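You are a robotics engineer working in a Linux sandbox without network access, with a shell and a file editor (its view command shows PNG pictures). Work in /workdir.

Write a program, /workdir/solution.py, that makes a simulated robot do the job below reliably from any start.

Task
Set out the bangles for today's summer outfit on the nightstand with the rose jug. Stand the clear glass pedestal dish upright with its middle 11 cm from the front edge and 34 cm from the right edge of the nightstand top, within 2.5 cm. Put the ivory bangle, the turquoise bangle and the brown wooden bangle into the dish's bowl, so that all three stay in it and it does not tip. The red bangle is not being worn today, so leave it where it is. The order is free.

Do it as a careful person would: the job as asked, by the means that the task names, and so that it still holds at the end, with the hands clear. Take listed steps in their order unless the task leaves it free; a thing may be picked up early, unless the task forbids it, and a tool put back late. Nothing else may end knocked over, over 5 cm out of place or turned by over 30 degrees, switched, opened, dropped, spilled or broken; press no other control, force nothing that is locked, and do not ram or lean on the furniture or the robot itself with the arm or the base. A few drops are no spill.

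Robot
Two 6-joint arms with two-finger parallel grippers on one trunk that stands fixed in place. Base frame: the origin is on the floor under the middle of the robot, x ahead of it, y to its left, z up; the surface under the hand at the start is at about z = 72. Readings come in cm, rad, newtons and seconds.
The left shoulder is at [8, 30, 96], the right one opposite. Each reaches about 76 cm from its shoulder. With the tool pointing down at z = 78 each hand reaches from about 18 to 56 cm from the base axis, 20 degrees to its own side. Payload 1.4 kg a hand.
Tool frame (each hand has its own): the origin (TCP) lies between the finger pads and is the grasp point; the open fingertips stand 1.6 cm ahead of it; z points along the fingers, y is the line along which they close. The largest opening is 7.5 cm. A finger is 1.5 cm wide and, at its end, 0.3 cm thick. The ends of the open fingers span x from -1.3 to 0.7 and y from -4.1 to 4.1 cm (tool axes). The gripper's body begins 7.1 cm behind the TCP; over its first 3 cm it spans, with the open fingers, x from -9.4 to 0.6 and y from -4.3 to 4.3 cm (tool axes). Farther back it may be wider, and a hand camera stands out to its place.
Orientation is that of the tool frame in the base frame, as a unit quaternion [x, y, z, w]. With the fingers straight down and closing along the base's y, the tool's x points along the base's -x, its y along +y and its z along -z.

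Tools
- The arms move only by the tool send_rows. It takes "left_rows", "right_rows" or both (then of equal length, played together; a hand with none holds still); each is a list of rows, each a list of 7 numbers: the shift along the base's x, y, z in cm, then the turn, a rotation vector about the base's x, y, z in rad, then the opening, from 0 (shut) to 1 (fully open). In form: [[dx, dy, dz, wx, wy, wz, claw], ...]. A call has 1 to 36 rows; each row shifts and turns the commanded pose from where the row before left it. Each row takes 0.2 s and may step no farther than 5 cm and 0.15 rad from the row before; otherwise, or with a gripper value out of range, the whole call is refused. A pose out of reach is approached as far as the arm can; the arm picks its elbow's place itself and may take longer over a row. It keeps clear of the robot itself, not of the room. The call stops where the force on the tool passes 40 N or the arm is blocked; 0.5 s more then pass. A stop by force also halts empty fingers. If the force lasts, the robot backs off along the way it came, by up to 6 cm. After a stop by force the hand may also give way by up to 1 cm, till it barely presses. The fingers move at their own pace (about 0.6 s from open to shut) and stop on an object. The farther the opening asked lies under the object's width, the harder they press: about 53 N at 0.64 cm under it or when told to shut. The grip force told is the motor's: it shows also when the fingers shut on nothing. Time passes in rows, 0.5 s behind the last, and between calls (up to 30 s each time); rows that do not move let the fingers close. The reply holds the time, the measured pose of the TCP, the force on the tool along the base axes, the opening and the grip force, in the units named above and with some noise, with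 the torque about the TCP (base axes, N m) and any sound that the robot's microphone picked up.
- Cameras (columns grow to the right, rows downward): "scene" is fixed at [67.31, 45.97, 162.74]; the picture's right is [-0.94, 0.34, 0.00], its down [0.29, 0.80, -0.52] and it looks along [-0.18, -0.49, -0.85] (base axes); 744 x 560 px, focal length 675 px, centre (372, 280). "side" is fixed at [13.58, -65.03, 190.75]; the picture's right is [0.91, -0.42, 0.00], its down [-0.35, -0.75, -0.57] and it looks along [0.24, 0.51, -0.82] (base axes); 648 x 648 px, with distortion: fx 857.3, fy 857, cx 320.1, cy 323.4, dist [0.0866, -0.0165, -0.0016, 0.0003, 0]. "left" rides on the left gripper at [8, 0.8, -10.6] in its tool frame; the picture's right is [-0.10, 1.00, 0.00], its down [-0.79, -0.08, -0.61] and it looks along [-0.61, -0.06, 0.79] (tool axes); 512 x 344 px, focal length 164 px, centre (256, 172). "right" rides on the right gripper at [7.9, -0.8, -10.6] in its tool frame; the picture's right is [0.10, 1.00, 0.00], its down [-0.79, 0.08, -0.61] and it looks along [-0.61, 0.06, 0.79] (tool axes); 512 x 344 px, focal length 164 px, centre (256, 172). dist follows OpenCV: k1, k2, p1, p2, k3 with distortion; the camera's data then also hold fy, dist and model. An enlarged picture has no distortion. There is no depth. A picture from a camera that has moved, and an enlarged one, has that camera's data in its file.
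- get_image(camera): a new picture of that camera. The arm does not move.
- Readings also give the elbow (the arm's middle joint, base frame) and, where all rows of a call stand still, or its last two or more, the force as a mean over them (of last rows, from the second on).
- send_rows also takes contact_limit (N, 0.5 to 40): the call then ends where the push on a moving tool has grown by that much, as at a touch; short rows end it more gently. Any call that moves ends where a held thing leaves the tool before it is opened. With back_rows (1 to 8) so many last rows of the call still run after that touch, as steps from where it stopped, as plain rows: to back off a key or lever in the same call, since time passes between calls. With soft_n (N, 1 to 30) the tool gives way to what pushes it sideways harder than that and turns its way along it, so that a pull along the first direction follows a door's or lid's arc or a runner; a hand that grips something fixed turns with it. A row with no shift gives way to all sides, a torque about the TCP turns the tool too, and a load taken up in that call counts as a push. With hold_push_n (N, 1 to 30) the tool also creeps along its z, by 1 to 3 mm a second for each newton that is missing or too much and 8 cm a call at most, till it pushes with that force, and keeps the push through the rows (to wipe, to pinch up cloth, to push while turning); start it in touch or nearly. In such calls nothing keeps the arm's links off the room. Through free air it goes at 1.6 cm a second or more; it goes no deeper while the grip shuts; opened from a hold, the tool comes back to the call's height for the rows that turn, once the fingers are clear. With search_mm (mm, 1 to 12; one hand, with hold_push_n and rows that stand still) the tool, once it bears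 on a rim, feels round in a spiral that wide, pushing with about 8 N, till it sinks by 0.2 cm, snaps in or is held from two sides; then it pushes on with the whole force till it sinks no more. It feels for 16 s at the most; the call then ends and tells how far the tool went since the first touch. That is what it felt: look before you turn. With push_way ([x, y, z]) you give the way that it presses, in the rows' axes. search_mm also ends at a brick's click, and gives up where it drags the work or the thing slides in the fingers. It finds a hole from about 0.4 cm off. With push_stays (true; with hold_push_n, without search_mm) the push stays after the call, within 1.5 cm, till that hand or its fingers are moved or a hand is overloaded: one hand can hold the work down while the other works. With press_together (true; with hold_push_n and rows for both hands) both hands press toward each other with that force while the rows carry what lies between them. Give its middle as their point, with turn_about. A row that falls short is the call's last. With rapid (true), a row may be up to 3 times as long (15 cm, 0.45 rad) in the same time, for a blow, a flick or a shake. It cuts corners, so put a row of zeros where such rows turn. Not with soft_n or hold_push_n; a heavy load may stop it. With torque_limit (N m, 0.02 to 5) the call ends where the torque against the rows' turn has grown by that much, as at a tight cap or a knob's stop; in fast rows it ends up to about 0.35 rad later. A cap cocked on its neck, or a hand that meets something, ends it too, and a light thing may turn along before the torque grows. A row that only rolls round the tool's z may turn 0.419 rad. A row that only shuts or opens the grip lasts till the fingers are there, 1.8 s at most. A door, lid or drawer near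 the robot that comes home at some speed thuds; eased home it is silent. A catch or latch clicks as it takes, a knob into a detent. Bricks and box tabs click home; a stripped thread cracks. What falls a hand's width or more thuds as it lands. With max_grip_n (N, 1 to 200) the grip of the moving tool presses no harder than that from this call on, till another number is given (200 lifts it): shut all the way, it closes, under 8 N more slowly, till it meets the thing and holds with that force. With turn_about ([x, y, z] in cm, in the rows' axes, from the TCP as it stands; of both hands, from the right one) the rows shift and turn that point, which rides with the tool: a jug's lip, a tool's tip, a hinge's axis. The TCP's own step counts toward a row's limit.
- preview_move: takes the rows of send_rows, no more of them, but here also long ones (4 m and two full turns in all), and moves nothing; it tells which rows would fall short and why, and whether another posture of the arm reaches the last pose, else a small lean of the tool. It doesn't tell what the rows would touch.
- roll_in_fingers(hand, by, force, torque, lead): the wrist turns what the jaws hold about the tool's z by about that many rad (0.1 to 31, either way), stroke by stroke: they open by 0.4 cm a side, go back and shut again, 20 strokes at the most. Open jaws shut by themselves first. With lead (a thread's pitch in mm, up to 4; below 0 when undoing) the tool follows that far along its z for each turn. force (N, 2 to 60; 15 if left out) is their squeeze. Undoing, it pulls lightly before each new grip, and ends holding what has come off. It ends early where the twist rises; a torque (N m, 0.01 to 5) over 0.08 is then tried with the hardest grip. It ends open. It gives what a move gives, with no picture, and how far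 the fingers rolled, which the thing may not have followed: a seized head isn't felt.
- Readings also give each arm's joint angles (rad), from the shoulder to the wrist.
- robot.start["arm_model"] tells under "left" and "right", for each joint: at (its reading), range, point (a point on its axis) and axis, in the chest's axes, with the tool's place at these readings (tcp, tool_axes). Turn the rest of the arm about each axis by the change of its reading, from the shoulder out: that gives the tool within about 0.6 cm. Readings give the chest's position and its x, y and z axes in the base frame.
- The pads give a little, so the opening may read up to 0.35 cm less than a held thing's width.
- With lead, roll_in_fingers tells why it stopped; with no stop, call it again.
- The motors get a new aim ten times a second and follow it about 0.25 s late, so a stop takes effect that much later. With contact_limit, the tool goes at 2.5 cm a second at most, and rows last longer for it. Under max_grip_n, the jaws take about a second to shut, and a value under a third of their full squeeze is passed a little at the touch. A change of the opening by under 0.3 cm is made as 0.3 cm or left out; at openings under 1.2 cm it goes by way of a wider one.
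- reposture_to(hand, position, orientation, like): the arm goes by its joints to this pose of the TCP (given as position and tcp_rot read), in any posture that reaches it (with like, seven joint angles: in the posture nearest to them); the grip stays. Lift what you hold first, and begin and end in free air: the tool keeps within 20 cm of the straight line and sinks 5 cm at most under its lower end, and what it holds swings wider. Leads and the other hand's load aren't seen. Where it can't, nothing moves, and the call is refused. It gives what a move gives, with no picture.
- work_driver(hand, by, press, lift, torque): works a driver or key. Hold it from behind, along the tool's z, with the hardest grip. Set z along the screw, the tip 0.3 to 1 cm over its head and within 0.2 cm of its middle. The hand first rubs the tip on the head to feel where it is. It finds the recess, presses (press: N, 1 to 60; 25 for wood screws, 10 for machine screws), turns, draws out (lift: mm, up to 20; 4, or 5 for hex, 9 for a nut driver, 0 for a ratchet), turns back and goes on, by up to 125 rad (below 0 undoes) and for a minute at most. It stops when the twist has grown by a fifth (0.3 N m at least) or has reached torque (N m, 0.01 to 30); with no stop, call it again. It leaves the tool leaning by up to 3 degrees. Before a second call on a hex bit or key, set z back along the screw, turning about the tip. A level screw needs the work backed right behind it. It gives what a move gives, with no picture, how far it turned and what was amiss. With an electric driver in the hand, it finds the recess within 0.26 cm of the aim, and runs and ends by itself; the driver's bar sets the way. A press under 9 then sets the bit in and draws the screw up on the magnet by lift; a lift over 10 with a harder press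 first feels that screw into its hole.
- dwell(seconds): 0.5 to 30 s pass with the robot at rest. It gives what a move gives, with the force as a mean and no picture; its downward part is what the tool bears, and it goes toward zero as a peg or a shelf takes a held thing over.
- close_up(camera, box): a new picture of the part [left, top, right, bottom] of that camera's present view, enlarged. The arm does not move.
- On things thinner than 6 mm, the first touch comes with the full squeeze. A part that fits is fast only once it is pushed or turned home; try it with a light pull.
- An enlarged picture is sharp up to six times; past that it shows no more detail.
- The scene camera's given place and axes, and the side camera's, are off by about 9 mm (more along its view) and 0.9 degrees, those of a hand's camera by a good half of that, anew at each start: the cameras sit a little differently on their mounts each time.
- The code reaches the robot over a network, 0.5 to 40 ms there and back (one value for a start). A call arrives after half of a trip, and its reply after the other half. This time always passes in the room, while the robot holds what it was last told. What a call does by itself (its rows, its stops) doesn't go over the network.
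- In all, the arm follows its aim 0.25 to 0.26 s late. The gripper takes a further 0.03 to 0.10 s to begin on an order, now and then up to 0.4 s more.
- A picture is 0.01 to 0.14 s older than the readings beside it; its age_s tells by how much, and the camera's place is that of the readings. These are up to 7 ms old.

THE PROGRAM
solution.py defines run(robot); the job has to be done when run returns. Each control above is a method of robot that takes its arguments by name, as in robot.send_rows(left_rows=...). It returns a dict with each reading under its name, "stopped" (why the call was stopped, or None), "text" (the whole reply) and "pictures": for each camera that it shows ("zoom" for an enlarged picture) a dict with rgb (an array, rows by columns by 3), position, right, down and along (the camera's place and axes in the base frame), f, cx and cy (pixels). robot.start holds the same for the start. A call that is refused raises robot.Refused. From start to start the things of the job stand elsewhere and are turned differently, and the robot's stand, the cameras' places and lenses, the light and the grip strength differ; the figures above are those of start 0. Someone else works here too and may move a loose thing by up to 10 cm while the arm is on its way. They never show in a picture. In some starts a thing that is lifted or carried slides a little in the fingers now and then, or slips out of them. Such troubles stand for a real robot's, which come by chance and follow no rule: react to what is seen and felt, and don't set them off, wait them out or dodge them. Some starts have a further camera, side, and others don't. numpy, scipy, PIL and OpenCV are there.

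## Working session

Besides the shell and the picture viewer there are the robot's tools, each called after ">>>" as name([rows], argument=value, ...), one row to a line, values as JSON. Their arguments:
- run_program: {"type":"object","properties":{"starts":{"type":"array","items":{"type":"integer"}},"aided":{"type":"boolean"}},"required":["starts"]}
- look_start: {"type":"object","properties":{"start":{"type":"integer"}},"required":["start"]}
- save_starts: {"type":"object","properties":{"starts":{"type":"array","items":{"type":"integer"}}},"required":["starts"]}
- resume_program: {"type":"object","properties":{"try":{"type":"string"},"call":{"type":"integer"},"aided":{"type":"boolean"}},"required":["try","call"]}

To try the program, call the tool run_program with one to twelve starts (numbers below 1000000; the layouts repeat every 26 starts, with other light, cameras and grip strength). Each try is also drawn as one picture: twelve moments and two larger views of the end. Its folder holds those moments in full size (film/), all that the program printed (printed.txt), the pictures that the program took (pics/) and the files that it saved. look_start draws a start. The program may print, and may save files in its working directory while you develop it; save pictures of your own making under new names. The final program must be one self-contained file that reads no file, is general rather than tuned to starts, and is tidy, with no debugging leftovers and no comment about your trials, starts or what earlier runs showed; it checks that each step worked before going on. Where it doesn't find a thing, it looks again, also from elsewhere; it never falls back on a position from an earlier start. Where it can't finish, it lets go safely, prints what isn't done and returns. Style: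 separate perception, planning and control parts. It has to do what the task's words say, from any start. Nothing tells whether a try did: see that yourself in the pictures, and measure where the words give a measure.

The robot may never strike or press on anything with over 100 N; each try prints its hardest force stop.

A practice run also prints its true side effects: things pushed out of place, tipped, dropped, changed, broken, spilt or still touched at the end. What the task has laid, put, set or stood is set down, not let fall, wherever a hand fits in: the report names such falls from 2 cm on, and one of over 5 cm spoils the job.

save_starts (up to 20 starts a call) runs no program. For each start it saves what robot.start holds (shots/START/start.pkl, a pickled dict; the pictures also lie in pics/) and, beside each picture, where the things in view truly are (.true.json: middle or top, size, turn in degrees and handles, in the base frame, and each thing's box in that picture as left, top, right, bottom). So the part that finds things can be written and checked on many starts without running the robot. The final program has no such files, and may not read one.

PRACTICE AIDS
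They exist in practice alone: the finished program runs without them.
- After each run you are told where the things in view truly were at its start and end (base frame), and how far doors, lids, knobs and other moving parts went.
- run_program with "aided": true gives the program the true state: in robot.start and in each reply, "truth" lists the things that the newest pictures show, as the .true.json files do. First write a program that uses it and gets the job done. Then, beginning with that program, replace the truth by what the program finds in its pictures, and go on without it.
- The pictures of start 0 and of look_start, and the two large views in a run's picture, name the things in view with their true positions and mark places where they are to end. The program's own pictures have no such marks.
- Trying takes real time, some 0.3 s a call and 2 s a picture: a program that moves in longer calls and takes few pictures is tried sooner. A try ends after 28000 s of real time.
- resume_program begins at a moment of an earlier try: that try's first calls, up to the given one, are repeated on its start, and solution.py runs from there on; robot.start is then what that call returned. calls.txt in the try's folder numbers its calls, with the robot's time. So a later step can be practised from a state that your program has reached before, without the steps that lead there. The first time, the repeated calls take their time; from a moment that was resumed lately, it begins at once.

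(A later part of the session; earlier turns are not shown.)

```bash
                thing = search(shape, views, places, axes, ON_TOP[:5] + [0.1 * (len(axes) > 1)], 0.5, 4)[0]
                if thing.confirmation(views) > CONFIRMED:
                    self.things[name] = thing
                    self.refit(views, known)
                elif name in known and name != "dish":
                    self.things[name] = known[name]
        for name in BANGLES:
            if name in self.things and self.things[name].confirmation(views) < CONFIRMED:
                del self.things[name]
        self.in_bowl = {name: ring for name, ring in self.in_bowl.items() if name not in self.things}

    def refit(self, views, known):
        """Fits the cameras and the things together; landmarks that are known already stay put."""
        for name, thing in self.things.items():
            if thing is not known.get(name) or name in ("dish", *WORN):
                thing.expect(ON_TOP[:5] + [0.1 * (thing.shape in (CORNER, PHOTO_FRAME))])
        fit([(thing, view) for thing in self.things.values() for view in views], (1.0, 0.7, 0.5, 0.4, 0.3))
        for thing in self.things.values():
            thing.expect(None)

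    def track(self, name, whole, close):
        """Measures a thing and a hand's camera from nearby; tells whether the thing is about where it was."""
        old = self.things[name]
        places = old.p + grid(steps(2, 0.25), steps(2, 0.25), [0])
        thing = search(old.shape, [close], places, [old.R], [0.3] * 3 + [0.02] * 3, 0.25, 2)[0]
        whole.camera.p = whole.camera.p + (old.p - thing.p) * UP
        thing = Thing(old.shape, [*thing.p[:2], old.p[2]], old.R, [0.5, 0.5, 0.04, 0, 0, 0])
        thing.p0 = old.p
        fit([(thing, close)] + [(other, whole) for other in self.things.values() if other is not old],
            (0.5, 0.4, 0.3, 0.2))
        thing.expect(None)
        if thing.support(close) < CONFIRMED:
            return False
        self.things[name] = thing
        return True

    def find_in_bowl(self, name, views):
        """Seeks a bangle on top of what lies in the bowl; tells whether it is there."""
        dish = self.things["dish"]
        low = max(self.pile_height() + 0.2, RIM_HEIGHT - 2.2)
        places = dish.p + grid(steps(1.8, 0.3), steps(1.8, 0.3), low + np.arange(0, 2, 0.3))
        for ring in search(LIFTED_BANGLE, views, places, leans(0.45, 0.15), [0.5] * 3 + [0.1] * 3, 0.2, 4):
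            best = max(views, key=ring.support)
            if ring.support(best) > CONFIRMED and colour_of(ring, best) == name:
                self.in_bowl[name] = ring.shifted(-dish.p)
                return True
        return False


EOF
cat > src/f_kin.py <<'EOF'
# ==================================================================================== planning

def tool_axes(azimuth, pitch):
    """The tool's axes when it points down and leans out toward azimuth by pitch."""
    z = np.sin(pitch) * heading(azimuth) - np.cos(pitch) * UP
    y = heading(azimuth + np.pi / 2)
    return np.stack([np.cross(y, z), y, z], 1)


def upright(tool, held):
    """The least turn of the tool's axes with which a held thing is level."""
    normal = (tool @ held).R[:, 2]
    axis = np.cross(normal * np.sign(normal[2]), UP)
    return turn(unit(axis) * np.arcsin(min(norm(axis), 1))) @ tool.R


def placing(tool, held, place):
    """The pose, turned about as tool is, that holds a thing level with its origin at place."""
    axes = upright(tool, held)
    return Pose(place - axes @ held.p, axes)


class Kinematics:
    """An arm's joints, from the model that the robot tells."""

    def __init__(self, start, side):
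        model = start["arm_model"][side]
        chest = Pose(start["chest position"], np.array(start["chest axes"]).T)
        live = [i for i, (low, high) in enumerate(model["range"]) if high > low]
        self.rest = np.array(model["at"])[live]
        self.range = np.array(model["range"])[live] + [0.06, -0.06]
        self.points = chest.to_world(np.array(model["point"])[live])
        self.axes = unit(np.array(model["axis"])[live] @ chest.R.T)
        self.tool = chest @ Pose(model["tcp"], Rotation.from_matrix(np.array(model["tool_axes"]).T).as_matrix())
        self.base = self.points[0]

    def forward(self, angles):
        """The tool's pose, and each joint's point and axis."""
        link, points, axes = Pose(), [], []
        for point, axis, rotation in zip(self.points, self.axes, turn(self.axes * (angles - self.rest)[:, None])):
            points.append(link.to_world(point))
            axes.append(link.R @ axis)
            link = link @ Pose(point - rotation @ point, rotation)
        return link @ self.tool, np.array(points), np.array(axes)

    def inverse(self, pose):
        """Joint angles for a pose, or None where it is out of reach."""
        angles = self.rest
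        for _ in range(30):
            tool, points, axes = self.forward(angles)
            error = np.r_[pose.p - tool.p, 20 * turn_vector(pose.R @ tool.R.T)]
            if norm(error) < 0.05:
                return angles
            jacobian = np.vstack([np.cross(axes, tool.p - points).T, 20 * axes.T])
            step = np.linalg.solve(jacobian.T @ jacobian + np.eye(len(angles)), jacobian.T @ error)
            angles = np.clip(angles + step * min(1, 0.4 / np.abs(step).max()), *self.range.T)
        return None

    def reaches(self, pose):
        """Whether a pose is in reach, with some to spare for the soft joints."""
        spare = 2 * heading(bearing(pose.p - self.base)) + 2 * UP
        return self.inverse(pose.shifted(spare)) is not None and self.inverse(pose) is not None


# Balls (x, y, z, radius) that fill the half open hand, its wrist and its camera, in the tool's frame.
HAND_BALLS = np.array(
    [(x, way * y, z, radius) for way in (1, -1) for x, y, z, radius in (
        (0, 1.8, 0.8, 1.0), (-0.9, 1.8, -1.5, 1.8), (-1.8, 2.2, -4.6, 2.6), (-6.0, 2.2, -5.4, 2.6),
        (-1.6, 2.2, -8.6, 2.8), (-7.2, 2.2, -8.6, 2.8))]
    + [(-4.3, 0, -12, 3.6), (-4.3, 0, -16, 3.6), (-4.3, 0, -21, 4.8), (-9.5, 0, -20.5, 5),
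       (3.5, 0, -12, 1.8), (8.8, 0, -11.6, 2.6)])
LOAD_POINTS = {DISH: lathe([(RIM_RADIUS, RIM_HEIGHT), (3.5, 9.7), (3.15, 0)], 14),
               LIFTED_BANGLE: lathe([(BANGLE.radius + BANGLE.tube, -0.3)], 14)}


def balls(held=None):
    """The hand's balls, with those of a thing that it holds."""
    if held is None:
        return HAND_BALLS
    points = held.to_world(LOAD_POINTS[held.shape])
    return np.vstack([HAND_BALLS, np.c_[points, np.full(len(points), 0.3)]])


class Room:
    """How far each place is from the things on the top and from the wall behind them."""
    CELL, LOW, SIZE = 0.75, np.array([12, -66, 70.0]), np.array([110, 176, 76])
    MARGIN = 4.0

    def __init__(self, scene, *without):
        random = np.random.default_rng(0)
        free, wall = np.ones(self.SIZE, bool), 0
        for name, thing in scene.things.items():
            for corners in thing.shape.bulk:
                ends = corners[random.integers(len(corners), size=(2, 3000))]
                points = thing.to_world(strokes(*ends, 12)[0])
                cells = np.clip(np.round((points - self.LOW) / self.CELL).astype(int), 0, self.SIZE - 1)
                wall = max(wall, cells[:, 0].max() + 4)
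                if name not in without:
                    free[tuple(cells.T)] = False
        free[min(wall, self.SIZE[0] - 1):] = False
        self.distances = self.CELL * ndimage.distance_transform_edt(free)

    def distance(self, points):
        cells = np.moveaxis((points - self.LOW) / self.CELL, -1, 0)
        return ndimage.map_coordinates(self.distances, cells, order=1, mode="nearest")

    def clearance(self, body, places, axes):
        return (self.distance(places[..., None, :] + body[:, :3] @ np.swapaxes(axes, -1, -2)) - body[:, 3]).min(-1)

    def crowding(self, clearance):
        return np.maximum(self.MARGIN - clearance, 0) ** 2 + 20 * np.maximum(1 - clearance, 0)

    def way(self, body, start, end, rise):
        """Poses that lead from start to end clear of the things, with the way's cost and least clearance.

        The way stays between the heights of its ends, or at most rise above them.
        """
        random = np.random.default_rng(0)
        share = np.linspace(0, 1, 31)
        blend = np.maximum(1 - np.abs(3 * share[:, None] - np.arange(4)), 0)
        axes = turn(share[:, None] * turn_vector(end.R @ start.R.T)) @ start.R
        low, high = np.minimum(start.p, end.p) - [4, 14, 0], np.maximum(start.p, end.p) + [1, 14, rise]
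        best = np.linspace(start.p, end.p, 4)
        for width in 9 * 0.7 ** np.arange(9):
            tries = np.repeat(best[None], 160, 0)
            tries[1:, 1:3] = np.clip(tries[1:, 1:3] + width * random.normal(size=(159, 2, 3)), low, high)
            places = blend @ tries
            clearance = self.clearance(body, places, axes)
            lengths = norm(np.diff(places, axis=1))
            crowding = self.crowding(clearance[:, 1:-1])
            costs = (lengths[:, 1:] * (1 + crowding)).sum(1) + 3 * crowding.max(1) + 3 * lengths.max(1)
            best = tries[costs.argmin()]
        return [Pose(best[k], axes[10 * k]) for k in (1, 2, 3)], costs.min(), clearance[costs.argmin()].min()


class Grasp:
    """A hand's plan for one thing: its pose at taking and at leaving it, and the way out of the first."""

    def __init__(self, key, hand, take, leave, out, cost):
        self.key, self.hand, self.take, self.leave, self.out, self.cost = key, hand, take, leave, out, cost


def dish_grasps(scene, hand):
    """Pinches of the rim at a side, with the fingers flat on the bowl's wall."""
    dish, base = scene.things["dish"], hand.kinematics.base
    depth = 1.3 if scene.in_bowl else 1.9
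    radial = bearing(dish.p - base)
    for around, lean, way in grid([0.6, 0.8, 1.0, 1.2, 1.4], [0.35, 0.6, 0.85], [1, -1]):
        outward = heading(radial + np.pi + way * around)
        down = -np.cos(WALL_SLOPE) * outward - np.sin(WALL_SLOPE) * UP
        y = way * (np.cos(WALL_SLOPE) * UP - np.sin(WALL_SLOPE) * outward)
        z = np.cos(lean) * down + np.sin(lean) * way * np.cross(UP, outward)
        tips = dish.p + (RIM_RADIUS - 0.13) * outward + (RIM_HEIGHT - 0.1) * UP + depth * down
        take = Pose(tips - 1.6 * z, np.stack([np.cross(y, z), y, z], 1))
        swing = turn((bearing(scene.goal - base) - radial) * UP)
        leave = Pose(scene.goal + swing @ (take.p - dish.p), swing @ take.R)
        cost = 4 * abs(around - 1) + 8 * abs(lean - 0.5)
        yield Grasp((hand.side, around, lean, way), hand, take, leave, -z, cost)


def bangle_grasps(scene, hand, name, place):
    """Pinches of the band at a side, with one finger inside and the tips on the top."""
    ring, base = scene.things[name], hand.kinematics.base
    for pitch, aside, way in grid([0.3, 0.42, 0.54, 0.66], steps(0.8, 0.4), [1, -1]):
        poses = []
        for middle, azimuth in ((ring.p, bearing(ring.p - base) + aside), (place, bearing(place - base))):
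            axes = tool_axes(azimuth, pitch)
            height = 0.5 * np.sin(pitch) + 1.6 * np.cos(pitch) - BANGLE.tube
            poses.append(Pose(middle + way * BANGLE.radius * axes[:, 1] - 0.5 * heading(azimuth) + height * UP, axes))
        cost = 12 * abs(pitch - 0.3) + 4 * abs(aside) + 0.2 * norm(ring.p - base)
        yield Grasp((hand.side, pitch, aside, way), hand, *poses, UP, cost)


def workable(grasps, taking, leaving, count):
    """The best few grasps that are in reach and keep clear; taking and leaving are rooms."""
    rated = []
    for grasp in grasps:
        poses = [(room, pose.shifted(back * grasp.out))
                 for room, pose in ((taking, grasp.take), (leaving, grasp.leave)) for back in (0, 4, 8)]
        clearance = np.array([room.clearance(HAND_BALLS, pose.p, pose.R) for room, pose in poses])
        if clearance.min() > 0.3:
            grasp.cost += taking.crowding(clearance).sum()
            rated.append((grasp, [pose for _, pose in poses]))
    found = []
    for grasp, poses in sorted(rated, key=lambda entry: entry[0].cost):
        if len(found) < count and all(grasp.hand.kinematics.reaches(grasp.hand.as_read(pose)) for pose in poses):
            found.append(grasp)
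    return found


def plan_dish(scene, hands, barred):
    room = Room(scene, "dish")
    grasps = [grasp for hand in hands for grasp in dish_grasps(scene, hand) if grasp.key not in barred]
    rated = []
    for grasp in workable(grasps, room, room, 6):
        held = grasp.take.inverse() @ scene.things["dish"]
        _, cost, clearance = room.way(balls(Thing(DISH, held.p, held.R)), grasp.take.shifted(DISH_LIFT * UP),
                                      grasp.leave.shifted(DISH_LIFT * UP), 0)
        if clearance > 0.3:
            rated.append((grasp.cost + 0.3 * cost, grasp))
    if not rated:
        raise Trouble("no hand can take the dish to its place")
    return min(rated, key=lambda entry: entry[0])[1]


def plan_bangle(scene, hands, barred, name, place):
    grasps = [grasp for hand in hands for grasp in bangle_grasps(scene, hand, name, place) if grasp.key not in barred]
    found = workable(grasps, Room(scene, name), Room(scene, name, "dish"), 1)
    if not found:
        raise Trouble(f"no hand can take the {name}")
    return found[0]


def free_place(scene, near, *without):
    """Where a bangle can lie, close to near and out of the way of the dish."""
    top = scene.things["nightstand"]
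    width = max(top.to_own(thing.p)[1] for thing in scene.things.values())
    places = top.to_world(grid(np.arange(6, 17.0), np.arange(7, width + 1), [BANGLE.tube]))
    room = Room(scene, *without)
    tight = np.maximum(7 - room.distance(places), 0) + np.maximum(13 - norm(places - scene.goal), 0)
    return places[(20 * tight + norm((places - near)[:, :2])).argmin()]


DISH_LIFT = 1.4


EOF
cat > src/h_hand.py <<'EOF'
# ============================================================================ control: one arm

FULL_GAP = 7.5


class Hand:
    """One arm: its readings, how its true pose differs from them, and what it holds."""

    def __init__(self, robot, side):
        self.robot, self.side = robot, side
        self.kinematics = Kinematics(robot.start, side)
        self.take_readings(robot.start)
        self.opening = FULL_GAP
        self.mount = self.read.inverse() @ camera_pose(robot.start["pictures"][side])
        self.error = Pose()
        self.doubt = 0.05
        self.held = None
        self.out = None
        self.left = 1 if side == "left" else -1
        self.lookout = Pose([35, 23 * self.left, 100], tool_axes(-0.25 * self.left, 0.52))

    def take_readings(self, reply):
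        axes = Rotation.from_quat(reply[self.side + "_tcp_rot"]).as_matrix()
        self.read = Pose(reply[self.side + "_position"], axes)
        self.gap = reply[self.side + "_finger_gap"]

    @property
    def tool(self):
        return Pose(self.read.p + self.error.p, self.error.R @ self.read.R)

    def as_read(self, pose):
        return Pose(pose.p - self.error.p, self.error.R.T @ pose.R)

    def camera(self):
        pose = self.tool @ self.mount
        pose.expect([0.6] * 3 + [self.doubt] * 3)
        return pose

    def adopt(self, camera):
        """Corrects the tool's pose by a fitted pose of the hand's camera."""
        tool = camera @ self.mount.inverse()
        self.error = Pose(tool.p - self.read.p, tool.R @ self.read.R.T)
        self.doubt = 0.025

    def send(self, poses, speed, **options):
        """Sends the rows that lead from the tool's pose through these poses, at speed cm a row."""
        rows, last = [], self.tool
        for pose in poses:
            shift, spin = pose.p - last.p, turn_vector(pose.R @ last.R.T)
            count = int(max(norm(shift) / speed, norm(spin) / min(0.06 * speed, 0.14))) + 1
            rows += [[float(x) for x in (*shift / count, *spin / count, self.opening / FULL_GAP)]] * count
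            last = pose
        for first in range(0, len(rows), 36):
            reply = self.robot.send_rows(**{self.side + "_rows": rows[first:first + 36]}, **options)
            self.take_readings(reply)
            if reply["stopped"]:
                raise Trouble(reply["stopped"])

    def move(self, *poses, speed=1.0, within=1.0):
        """Goes through the poses, and makes up for the soft joints till it is within so much of the last."""
        self.send(poses, speed)
        pushed = 0
        for _ in range(8):
            short = norm(poses[-1].p - self.tool.p)
            if short < within:
                return
            pushed += short
            if pushed > 7:
                break
            self.send(poses[-1:], speed)
        if norm(poses[-1].p - self.tool.p) > within + 0.5:
            raise Trouble(f"the {self.side} hand does not get to its place")

    def lower(self, pose):
        """Steps down till the tool no longer follows; gives how far above pose it then is."""
        step, stuck = 0.25, 0
        for _ in range(40):
            height = self.tool.p[2] - pose.p[2]
            if height < -0.9 or stuck > (0.35 if height < 0.6 else 2.5):
                break
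            aside = 0.5 * (pose.p - self.tool.p) * [1, 1, 0] * (height > 0.3)
            self.send([self.tool.shifted(aside - step * UP)], 1.0)
            sunk = height - (self.tool.p[2] - pose.p[2])
            stuck = 0 if sunk > 0.55 * step else stuck + step - sunk
        return self.tool.p[2] - pose.p[2]

    def grip(self, opening, **options):
        self.opening = opening
        for _ in range(2):
            self.send([self.tool], 1.0, **options)


# ============================================================================ control: the job

GRIP_FORCE = 30
PINCHED = {DISH: (0.15, 1.1), LIFTED_BANGLE: (0.55, 1.6)}


class Job:
    """Looks, does the next thing that is not done, and looks again."""

    def __init__(self, robot):
        self.robot = robot
        self.scene = Scene()
        self.left, self.right = self.hands = Hand(robot, "left"), Hand(robot, "right")
        self.fixed_cameras = {name: camera_pose(picture) for name, picture in robot.start["pictures"].items()
                              if name in ("scene", "side")}
        for camera in self.fixed_cameras.values():
            camera.expect([0.6] * 3 + [0.01] * 3)
        self.barred = set()

    # ---------------------------------------------------------------------------------- looking

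    def view(self, name, camera):
        return View(self.robot.get_image(camera=name)["pictures"][name], camera)

    def zoom(self, name, view, camera, point, radius):
        """An enlarged view of the ball round a point, which is given in the frame of the whole view."""
        pixels = view.project(point + radius * circle(12) @ view.camera.R.T)
        low = np.clip(pixels.min(0), 0, view.size - 40)
        high = np.clip(pixels.max(0), low + 40, view.size)
        box = [int(x) for x in (*low, *high)]
        return View(self.robot.close_up(camera=name, box=box)["pictures"]["zoom"], camera)

    def calibrate(self, hand):
        """Finds the camera's place on the hand from pictures of the fingers."""
        pictures, gaps = [], []
        for opening in (3.2, FULL_GAP):
            hand.grip(opening)
            pictures.append(self.robot.close_up(camera=hand.side, box=[156, 100, 356, 234])["pictures"]["zoom"])
            gaps.append(hand.gap)
        mount, support = find_mount(pictures, gaps, hand.mount)
        if support > CONFIRMED:
            hand.mount = mount
        return support > CONFIRMED

    def first_views(self):
        """Brings the hands to their lookouts; gives views from the start and of the top's corner."""
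        views = [View(picture, self.fixed_cameras[name]) for name, picture in self.robot.start["pictures"].items()
                 if name in self.fixed_cameras]
        for hand in self.hands:
            views.append(View(self.robot.start["pictures"][hand.side], hand.camera()))
            hand.move(Pose([31, 30 * hand.left, 93], tool_axes(0, 0.1)), hand.lookout, speed=3)
            for azimuth in (0, 0.5, -0.3, None):
                if azimuth is None:
                    raise Trouble(f"the {hand.side} camera does not show the fingers")
                hand.move(Pose(hand.lookout.p, turn(azimuth * hand.left * UP) @ hand.lookout.R), speed=3)
                if self.calibrate(hand):
                    break
            hand.move(hand.lookout, speed=3)
        return views + [self.view_from(self.right, Pose([36, -24, 98], tool_axes(0.9, 0)))]

    def view_from(self, hand, pose):
        hand.move(pose, speed=3)
        view = self.view(hand.side, hand.camera())
        hand.move(hand.lookout, speed=3)
        return view

    def survey(self, views=()):
        """Brings the scene up to date, and looks from other places for what is missing."""
        cameras = {**self.fixed_cameras, **{hand.side: hand.camera() for hand in self.hands}}
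        wholes = {name: self.view(name, camera) for name, camera in cameras.items()}
        views = [*views, *wholes.values()]
        self.scene.update(views)
        for hand in self.hands:
            hand.adopt(cameras[hand.side])
        self.search_bowl(wholes)
        for y, azimuth in ((12, 0), (34, -0.6)):
            if self.scene.missing():
                views += [self.view_from(hand, Pose([34, y * hand.left, 104], tool_axes(azimuth * hand.left, 0.4)))
                          for hand in self.hands]
                self.scene.update(views)

    def search_bowl(self, wholes):
        lost = [name for name in self.scene.missing() if name in WORN]
        if lost and "dish" in self.scene.things:
            bowl = self.scene.things["dish"].p + RIM_HEIGHT * UP
            views = [self.zoom(name, view, view.camera, bowl, 8) for name, view in wholes.items()]
            for name in lost:
                self.scene.find_in_bowl(name, views)

    def locate(self, hand):
        """Corrects the hand's pose by the things that its camera shows; gives that view."""
        whole = self.view(hand.side, hand.camera())
        align(whole, self.scene.things.values())
        hand.adopt(whole.camera)
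        return whole

    def look_at(self, hand, name):
        """Measures the hand against a thing; gives the close view."""
        whole, thing = self.locate(hand), self.scene.things[name]
        middle, radius = (thing.p + 7 * UP, 9.5) if name == "dish" else (thing.p, 7)
        close = self.zoom(hand.side, whole, whole.camera, middle, radius)
        if not self.scene.track(name, whole, close):
            raise Trouble(f"the {name} is not where it was")
        hand.adopt(whole.camera)
        return close

    def look_at_load(self, hand):
        """Measures how a held thing sits in the fingers."""
        if not PINCHED[hand.held.shape][0] < hand.gap < PINCHED[hand.held.shape][1]:
            raise Trouble("the fingers do not hold it")
        whole = View(self.robot.start["pictures"][hand.side], hand.mount)
        middle, radius = (hand.held.to_world(7 * UP), 9.5) if hand.held.shape is DISH else (hand.held.p, 7)
        close = self.zoom(hand.side, whole, hand.mount, middle, radius)
        held = find_held(hand.held, close)
        if held.support(close) < 0.3:
            raise Trouble("what the fingers hold is not seen")
        hand.held = held

    # ----------------------------------------------------------------------------------- moving

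    def travel(self, hand, pose, speed, rise=8):
        poses, _, _ = Room(self.scene).way(balls(hand.held), hand.tool, pose, rise)
        hand.move(*poses, speed=speed, within=0.6)

    def approach(self, grasp, name, distances):
        """Brings the open fingers toward a thing, measuring at each distance; gives the corrected grasp pose."""
        hand, planned = grasp.hand, self.scene.things[name].p
        pose = grasp.take
        hand.grip(3.6)
        self.travel(hand, pose.shifted(distances[0] * grasp.out), 3)
        hand.out = grasp.out
        for distance in distances:
            hand.move(pose.shifted(distance * grasp.out), within=0.25)
            self.look_at(hand, name)
            pose = grasp.take.shifted(self.scene.things[name].p - planned)
            if norm(pose.p - grasp.take.p) > 2:
                raise Trouble(f"the {name} has moved")
        return pose

    def pinch(self, hand, name, shape, lift):
        hand.grip(0, max_grip_n=GRIP_FORCE)
        if not PINCHED[shape][0] < hand.gap < PINCHED[shape][1]:
            raise Trouble(f"the fingers missed the {name}")
        held = hand.tool.inverse() @ self.scene.things.pop(name)
        hand.held = Thing(shape, held.p, held.R)
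        hand.move(hand.tool.shifted(lift * UP), speed=0.6, within=0.3)
        self.look_at_load(hand)

    def set_down(self, hand, place):
        """Lowers the held thing onto the top with its origin at place, and lets go."""
        pose = placing(hand.tool, hand.held, place)
        hand.move(pose.shifted(1.3 * UP), speed=0.6, within=0.3)
        hand.lower(pose)
        self.let_go(hand, 3.6)

    def let_go(self, hand, opening):
        hand.out = -hand.tool.R[:, 2] if hand.held.shape is DISH else UP
        hand.held = None
        hand.grip(opening)

    def back_off(self, hand):
        if hand.out is not None:
            out, hand.out = hand.out, None
            hand.move(hand.tool.shifted(6 * out), speed=0.8)

    def withdraw(self, hand):
        """Puts down whatever the hand holds, and takes the hand back to its lookout."""
        if hand.held is not None and hand.gap < PINCHED[hand.held.shape][0]:
            self.let_go(hand, 3.6 if hand.held.shape is DISH else 1.8)
        elif hand.held is not None and hand.held.shape is DISH:
            self.set_down(hand, np.r_[(hand.tool @ hand.held).p[:2], TOP_Z])
        elif hand.held is not None:
            place = free_place(self.scene, hand.tool.p)
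            self.travel(hand, placing(hand.tool, hand.held, place + 8 * UP), 2)
            self.set_down(hand, place)
        elif hand.opening == 0:
            hand.grip(3.6)
        self.back_off(hand)
        if norm(hand.tool.p - hand.lookout.p) > 3:
            self.travel(hand, hand.lookout, 3)
        hand.grip(FULL_GAP)

    # ------------------------------------------------------------------------------------ steps

    def stand_dish(self):
        grasp = plan_dish(self.scene, self.hands, self.barred)
        hand, goal = grasp.hand, self.scene.goal
        hand.move(self.approach(grasp, "dish", (10, 4.5, 0)), within=0.15)
        self.pinch(hand, "dish", DISH, DISH_LIFT)
        start = placing(hand.tool, hand.held, np.r_[(hand.tool @ hand.held).p[:2], TOP_Z + DISH_LIFT])
        end = placing(grasp.leave, hand.held, goal + DISH_LIFT * UP)
        for pose in Room(self.scene).way(balls(hand.held), start, end, 0)[0]:
            middle = (pose @ hand.held).p
            hand.move(placing(pose, hand.held, middle), speed=0.7, within=0.4)
            self.locate(hand)
            self.look_at_load(hand)
        self.set_down(hand, goal)
        self.scene.things["dish"] = Thing(DISH, goal)

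    def take_bangle(self, name, place):
        grasp = plan_bangle(self.scene, self.hands, self.barred, name, place)
        hand = grasp.hand
        pose = self.approach(grasp, name, (8, 2.5))
        hand.move(pose.shifted(1.5 * UP), within=0.3)
        if hand.lower(pose) > 0.7:
            raise Trouble(f"the fingers came down on the {name}")
        self.pinch(hand, name, LIFTED_BANGLE, 2.5)
        return grasp

    def clear_bangle(self, name):
        place = free_place(self.scene, self.scene.things[name].p, name)
        grasp = self.take_bangle(name, place)
        self.travel(grasp.hand, placing(grasp.leave, grasp.hand.held, place + 3 * UP), 2)
        self.set_down(grasp.hand, place)

    def lay_bangle(self, name):
        scene = self.scene
        height = max(RIM_HEIGHT - 0.35, scene.pile_height() + BANGLE.tube + 0.35)
        grasp = self.take_bangle(name, scene.things["dish"].p + height * UP)
        hand = grasp.hand

        def over_bowl(above):
            pose = placing(grasp.leave, hand.held, scene.things["dish"].p + above * UP)
            aside = unit((pose.to_world(hand.held.p) - pose.p) @ pose.R * [0, 1, 0]) @ pose.R.T
            return pose.shifted(0.3 * aside * (above < RIM_HEIGHT))

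        hover = max(RIM_HEIGHT, height) + 3
        back = unit((grasp.take.p - scene.things["dish"].p) * [1, 1, 0])
        self.travel(hand, over_bowl(hover).shifted(11 * back), 2, 0)
        for above in (hover, max(RIM_HEIGHT + 1, height + 0.8)):
            self.look_at(hand, "dish")
            self.look_at_load(hand)
            hand.move(over_bowl(above), within=0.3)
        self.look_at(hand, "dish")
        self.look_at_load(hand)
        hand.move(over_bowl(height), speed=0.5, within=0.15)
        self.let_go(hand, hand.gap + 0.8)
        self.back_off(hand)
        if not scene.find_in_bowl(name, [self.look_at(hand, "dish")]):
            raise Trouble(f"the {name} is not seen in the bowl")

    def next_step(self):
        """The next thing to do, or None when there is nothing more that can be done."""
        scene = self.scene
        if any(name in STANDING for name in scene.missing()):
            return None
        lying = [name for name in WORN if name in scene.things]
        if scene.dish_error() > (2.1 if scene.in_bowl else 1.2):
            for name in lying:
                if norm(scene.things[name].p - scene.goal) < 9.5:
                    return lambda: self.clear_bangle(name)
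            return self.stand_dish
        return (lambda: self.lay_bangle(lying[0])) if lying else None

    def not_done(self):
        scene = self.scene
        things = [f"the {name} was not found" for name in scene.missing()]
        things += [f"the {name} is not in the bowl" for name in WORN if name in scene.things]
        if "dish" in scene.things and "nightstand" in scene.things and scene.dish_error() > 2.5:
            things.append(f"the dish stands {scene.dish_error():.1f} cm from its place")
        return things

    def attempt(self, action, *arguments):
        try:
            action(*arguments)
            return True
        except (Trouble, self.robot.Refused) as trouble:
            print("Trouble:", trouble)
            return False

    def work(self):
        self.survey(self.first_views())
        for _ in range(16):
            step = self.next_step()
            if step is None:
                break
            self.attempt(step)
            for hand in self.hands:
                any(self.attempt(self.withdraw, hand) for _ in range(3))
            self.survey()


def run(robot):
    job = Job(robot)
    job.attempt(job.work)
    print("Not done: " + "; ".join(job.not_done()) if job.not_done() else "Done.")
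EOF
./build.sh; python -c "import lib"; wc -l lib.py
cat > dbg.py <<'EOF'
import lib, numpy as np, cv2, os, time, pickle, traceback
from lib import *
from common import draw, sheet
np.set_printoptions(precision=2,suppress=True,linewidth=200)
TR={}; IMS=[]; ST={'n':0,'clock':0}
class Proxy:
    def __init__(s,r): s.r=r; s.start=r.start; s.Refused=r.Refused; s.up(r.start)
    def up(s,x):
        for t in x.get('truth',[]): TR[t['name']]=t
        ST['clock']=x.get('clock',ST['clock'])
    def __getattr__(s,k):
        f=getattr(s.r,k)
        def g(**kw):
            x=f(**kw); s.up(x); ST['n']+=1; ST['last']=x
            if x.get('stopped'): log('STOP',x['text'][:400])
            return x
        return g
F=None
def log(*a):
    F.write(f"[{ST['n']} {ST['clock']:.0f}s] "+' '.join(str(x) for x in a)+'\n'); F.flush()
def tr(name):
    t=TR.get('glass pedestal dish' if name=='dish' else name)
    return '' if t is None else f"TRUE {t['centre']} {t.get('tilt')}"
def keep(v,things,tag):
    im=draw(v,things); im=cv2.resize(im,(384,int(384*im.shape[0]/im.shape[1])),interpolation=cv2.INTER_AREA)[:258].copy()
    cv2.putText(im,f"{ST['n']} {tag}",(3,14),0,0.5,(255,255,0),1); IMS.append(im)
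def wrap(o,name,after=None,before=None):
    f=getattr(o,name)
    def g(*a,**k):
        if before: before(*a,**k)
        r=f(*a,**k)
        if after: after(r,*a,**k)
        return r
    setattr(o,name,g)
CUR={}
def hs(h): return f"tool {h.tool.p} err {h.error.p} {np.degrees(turn_vector(h.error.R)).round(1)} gap {h.gap}"
wrap(lib,'find_mount',lambda r,p,g,n: log('mount',r[0].p-n.p,round(r[1],2)))
def a_update(r,s,views):
    log('update',len(views),'views;',' '.join(f"{k[:5]}{t.p[:2].round(1)}{t.confirmation(views):.2f}" for k,t in s.things.items()),'bowl',list(s.in_bowl),'missing',s.missing(), 'dish_err %.2f'%s.dish_error() if 'dish' in s.things and 'nightstand' in s.things else '')
wrap(Scene,'update',a_update)
def a_track(r,s,name,whole,close):
    t=s.things[name]; log('track',name,r,t.p,'%.2f'%t.support(close),'cam',whole.camera.deviation()[:3],np.degrees(whole.camera.deviation()[3:]).round(1),tr(name)); keep(close,[t],name)
wrap(Scene,'track',a_track)
def a_held(r,t,v):
    log('held %.2f'%r.support(v),r.p,'d',r.p-t.p,'lean %.1f'%np.degrees(np.arccos(min(1,abs(r.R[:,2]@t.R[:,2])))),tr(CUR.get('name',''))); keep(v,[r],'held')
wrap(lib,'find_held',a_held)
def a_bowl(r,s,name,views):
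    log('bowl',name,r,(s.in_bowl[name].p,round(np.degrees(s.in_bowl[name].tilt()))) if r else '',tr(name))
    t=[Thing(LIFTED_BANGLE,s.in_bowl[name].p+s.things['dish'].p,s.in_bowl[name].R)] if r else []
    if r: log('   support',[round(t[0].support(v),2) for v in views])
    keep(views[-1],t,'bowl')
wrap(Scene,'find_in_bowl',a_bowl)
wrap(lib,'plan_dish',lambda r,*a: (CUR.update(name='dish'),log('PLAN dish',r.key,'%.1f'%r.cost)))
wrap(lib,'plan_bangle',lambda r,s,h,b,name,p: (CUR.update(name=name),log('PLAN',name,r.key,'%.1f'%r.cost)))
wrap(Room,'way',lambda r,s,b,st,e,rise: log('  way',st.p.round(1),[p.p.round(1) for p in r[0]],'cost %.0f clear %.1f'%r[1:]))
wrap(Hand,'lower',lambda r,h,p: log('lower %.2f'%r,hs(h),'off',h.tool.p-p.p,tr(CUR.get('name',''))))
wrap(Job,'let_go',lambda r,j,h,o: log('let go',hs(h),tr(CUR.get('name','')),tr('dish')),lambda j,h,o: log('before let go',(h.tool@h.held).p,'tilt %.1f'%np.degrees((h.tool@h.held).tilt()),tr(CUR.get('name',''))))
wrap(Job,'pinch',lambda r,j,h,*a: log('pinched',hs(h),tr(CUR['name'])))
wrap(Job,'locate',lambda r,j,h: log('  locate',hs(h)))
def run(robot):
    global F
    F=open('log.txt','w'); TR.clear(); IMS.clear(); ST.update(n=0,clock=0); t=time.time()
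    lib.print=lambda *a: (log(*a),print(*a))
    try: lib.run(Proxy(robot))
    except Exception: log(traceback.format_exc()); raise
    finally:
        if IMS: sheet(IMS,6,'sheet.jpg')
        log('real',round(time.time()-t))
EOF
cat > ../solution.py <<'EOF'
import sys; sys.path.insert(0,'/workdir/dev')
from dbg import run
EOF
```

```text
1178 lib.pyTraceback (most recent call last):
  File "<string>", line 1, in <module>
    import lib
  File "/workdir/dev/lib.py", line 454, in <module>
    "nightstand": (CORNER, grid(np.arange(20, 54, 0.6), np.arange(-58, -18, 0.6), [TOP_Z]), yaws(0.125, 0.025)),
                   ^^^^^^
NameError: name 'CORNER' is not defined. Did you mean: 'Corner'?
```

>>> run_program(starts=[0], aided=true)

```text
start 0: the program crashed; ended at 0 s after 0 calls; force stops 0; side effects: none; picture: runs/010_start0/film.png
truly, at the start (base frame, cm): glass pedestal dish middle [68.0, -6.5, 78.4], turned -90.0 degrees; right nightstand top top [45.0, -0.5, 72.0], turned -90.0 degrees; ivory bangle middle [41.7, -14.8, 72.5], turned 10.0 degrees; glass compote top [68.0, -6.5, 80.9], turned -90.0 degrees; turquoise bangle middle [40.7, 9.2, 72.5], turned 176.0 degrees; wooden bangle middle [47.3, 27.8, 72.5], turned 30.0 degrees; red bangle middle [42.0, -28.0, 72.6], turned -90.0 degrees; dried petal ball middle [64.5, -25.5, 84.8], turned -90.0 degrees; right bedside lamp middle [62.8, 20.9, 89.4], turned -90.0 degrees; lace doily middle [60.5, -25.5, 72.0], its own corners [[55.0, -15.2, 72.1], [50.2, -31.0, 72.1], [70.8, -31.0, 72.1], [70.9, -20.0, 72.1]], 100% lying open; rose jug middle [65.1, -27.1, 79.0], turned -70.0 degrees; white octagonal photo frame middle [61.6, 3.4, 81.5], turned -93.0 degrees; right lamp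 switch middle [69.2, 16.4, 77.1], turned to 12.0 degrees (shut -12.0, open 12.0)
truly, at the end (base frame, cm): glass pedestal dish middle [68.0, -6.5, 78.4], turned -90.0 degrees; right nightstand top top [45.0, -0.5, 72.0], turned -90.0 degrees; ivory bangle middle [41.7, -14.8, 72.5], turned 10.0 degrees; glass compote top [68.0, -6.5, 80.9], turned -90.0 degrees; turquoise bangle middle [40.7, 9.2, 72.5], turned 176.0 degrees; wooden bangle middle [47.3, 27.8, 72.5], turned 30.0 degrees; red bangle middle [42.0, -28.0, 72.6], turned -90.0 degrees; dried petal ball middle [64.5, -25.5, 84.8], turned -90.0 degrees; right bedside lamp middle [62.8, 20.9, 89.4], turned -90.0 degrees; lace doily middle [60.5, -25.5, 72.0], its own corners [[55.0, -15.2, 72.1], [50.2, -31.0, 72.1], [70.8, -31.0, 72.1], [70.9, -20.0, 72.1]], 100% lying open; rose jug middle [65.1, -27.1, 79.0], turned -70.0 degrees; white octagonal photo frame middle [61.6, 3.4, 81.5], turned -93.0 degrees; right lamp switch middle [69.2, 16.4, 77.1], turned to 12.0 degrees (shut -12.0, open 12.0)
truly, parts that move: right lamp switch turns from -12 (shut) to 12 (open) degrees: 12 at the start, 12 to 12 on the way, 12 at the end
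Traceback (most recent call last):
  File "solution.py", line 2, in <module>
    from dbg import run
  File "/workdir/dev/dbg.py", line 1, in <module>
    import lib, numpy as np, cv2, os, time, pickle, traceback
  File "/workdir/dev/lib.py", line 454, in <module>
    "nightstand": (CORNER, grid(np.arange(20, 54, 0.6), np.arange(-58, -18, 0.6), [TOP_Z]), yaws(0.125, 0.025)),
                   ^^^^^^
NameError: name 'CORNER' is not defined. Did you mean: 'Corner'?
```

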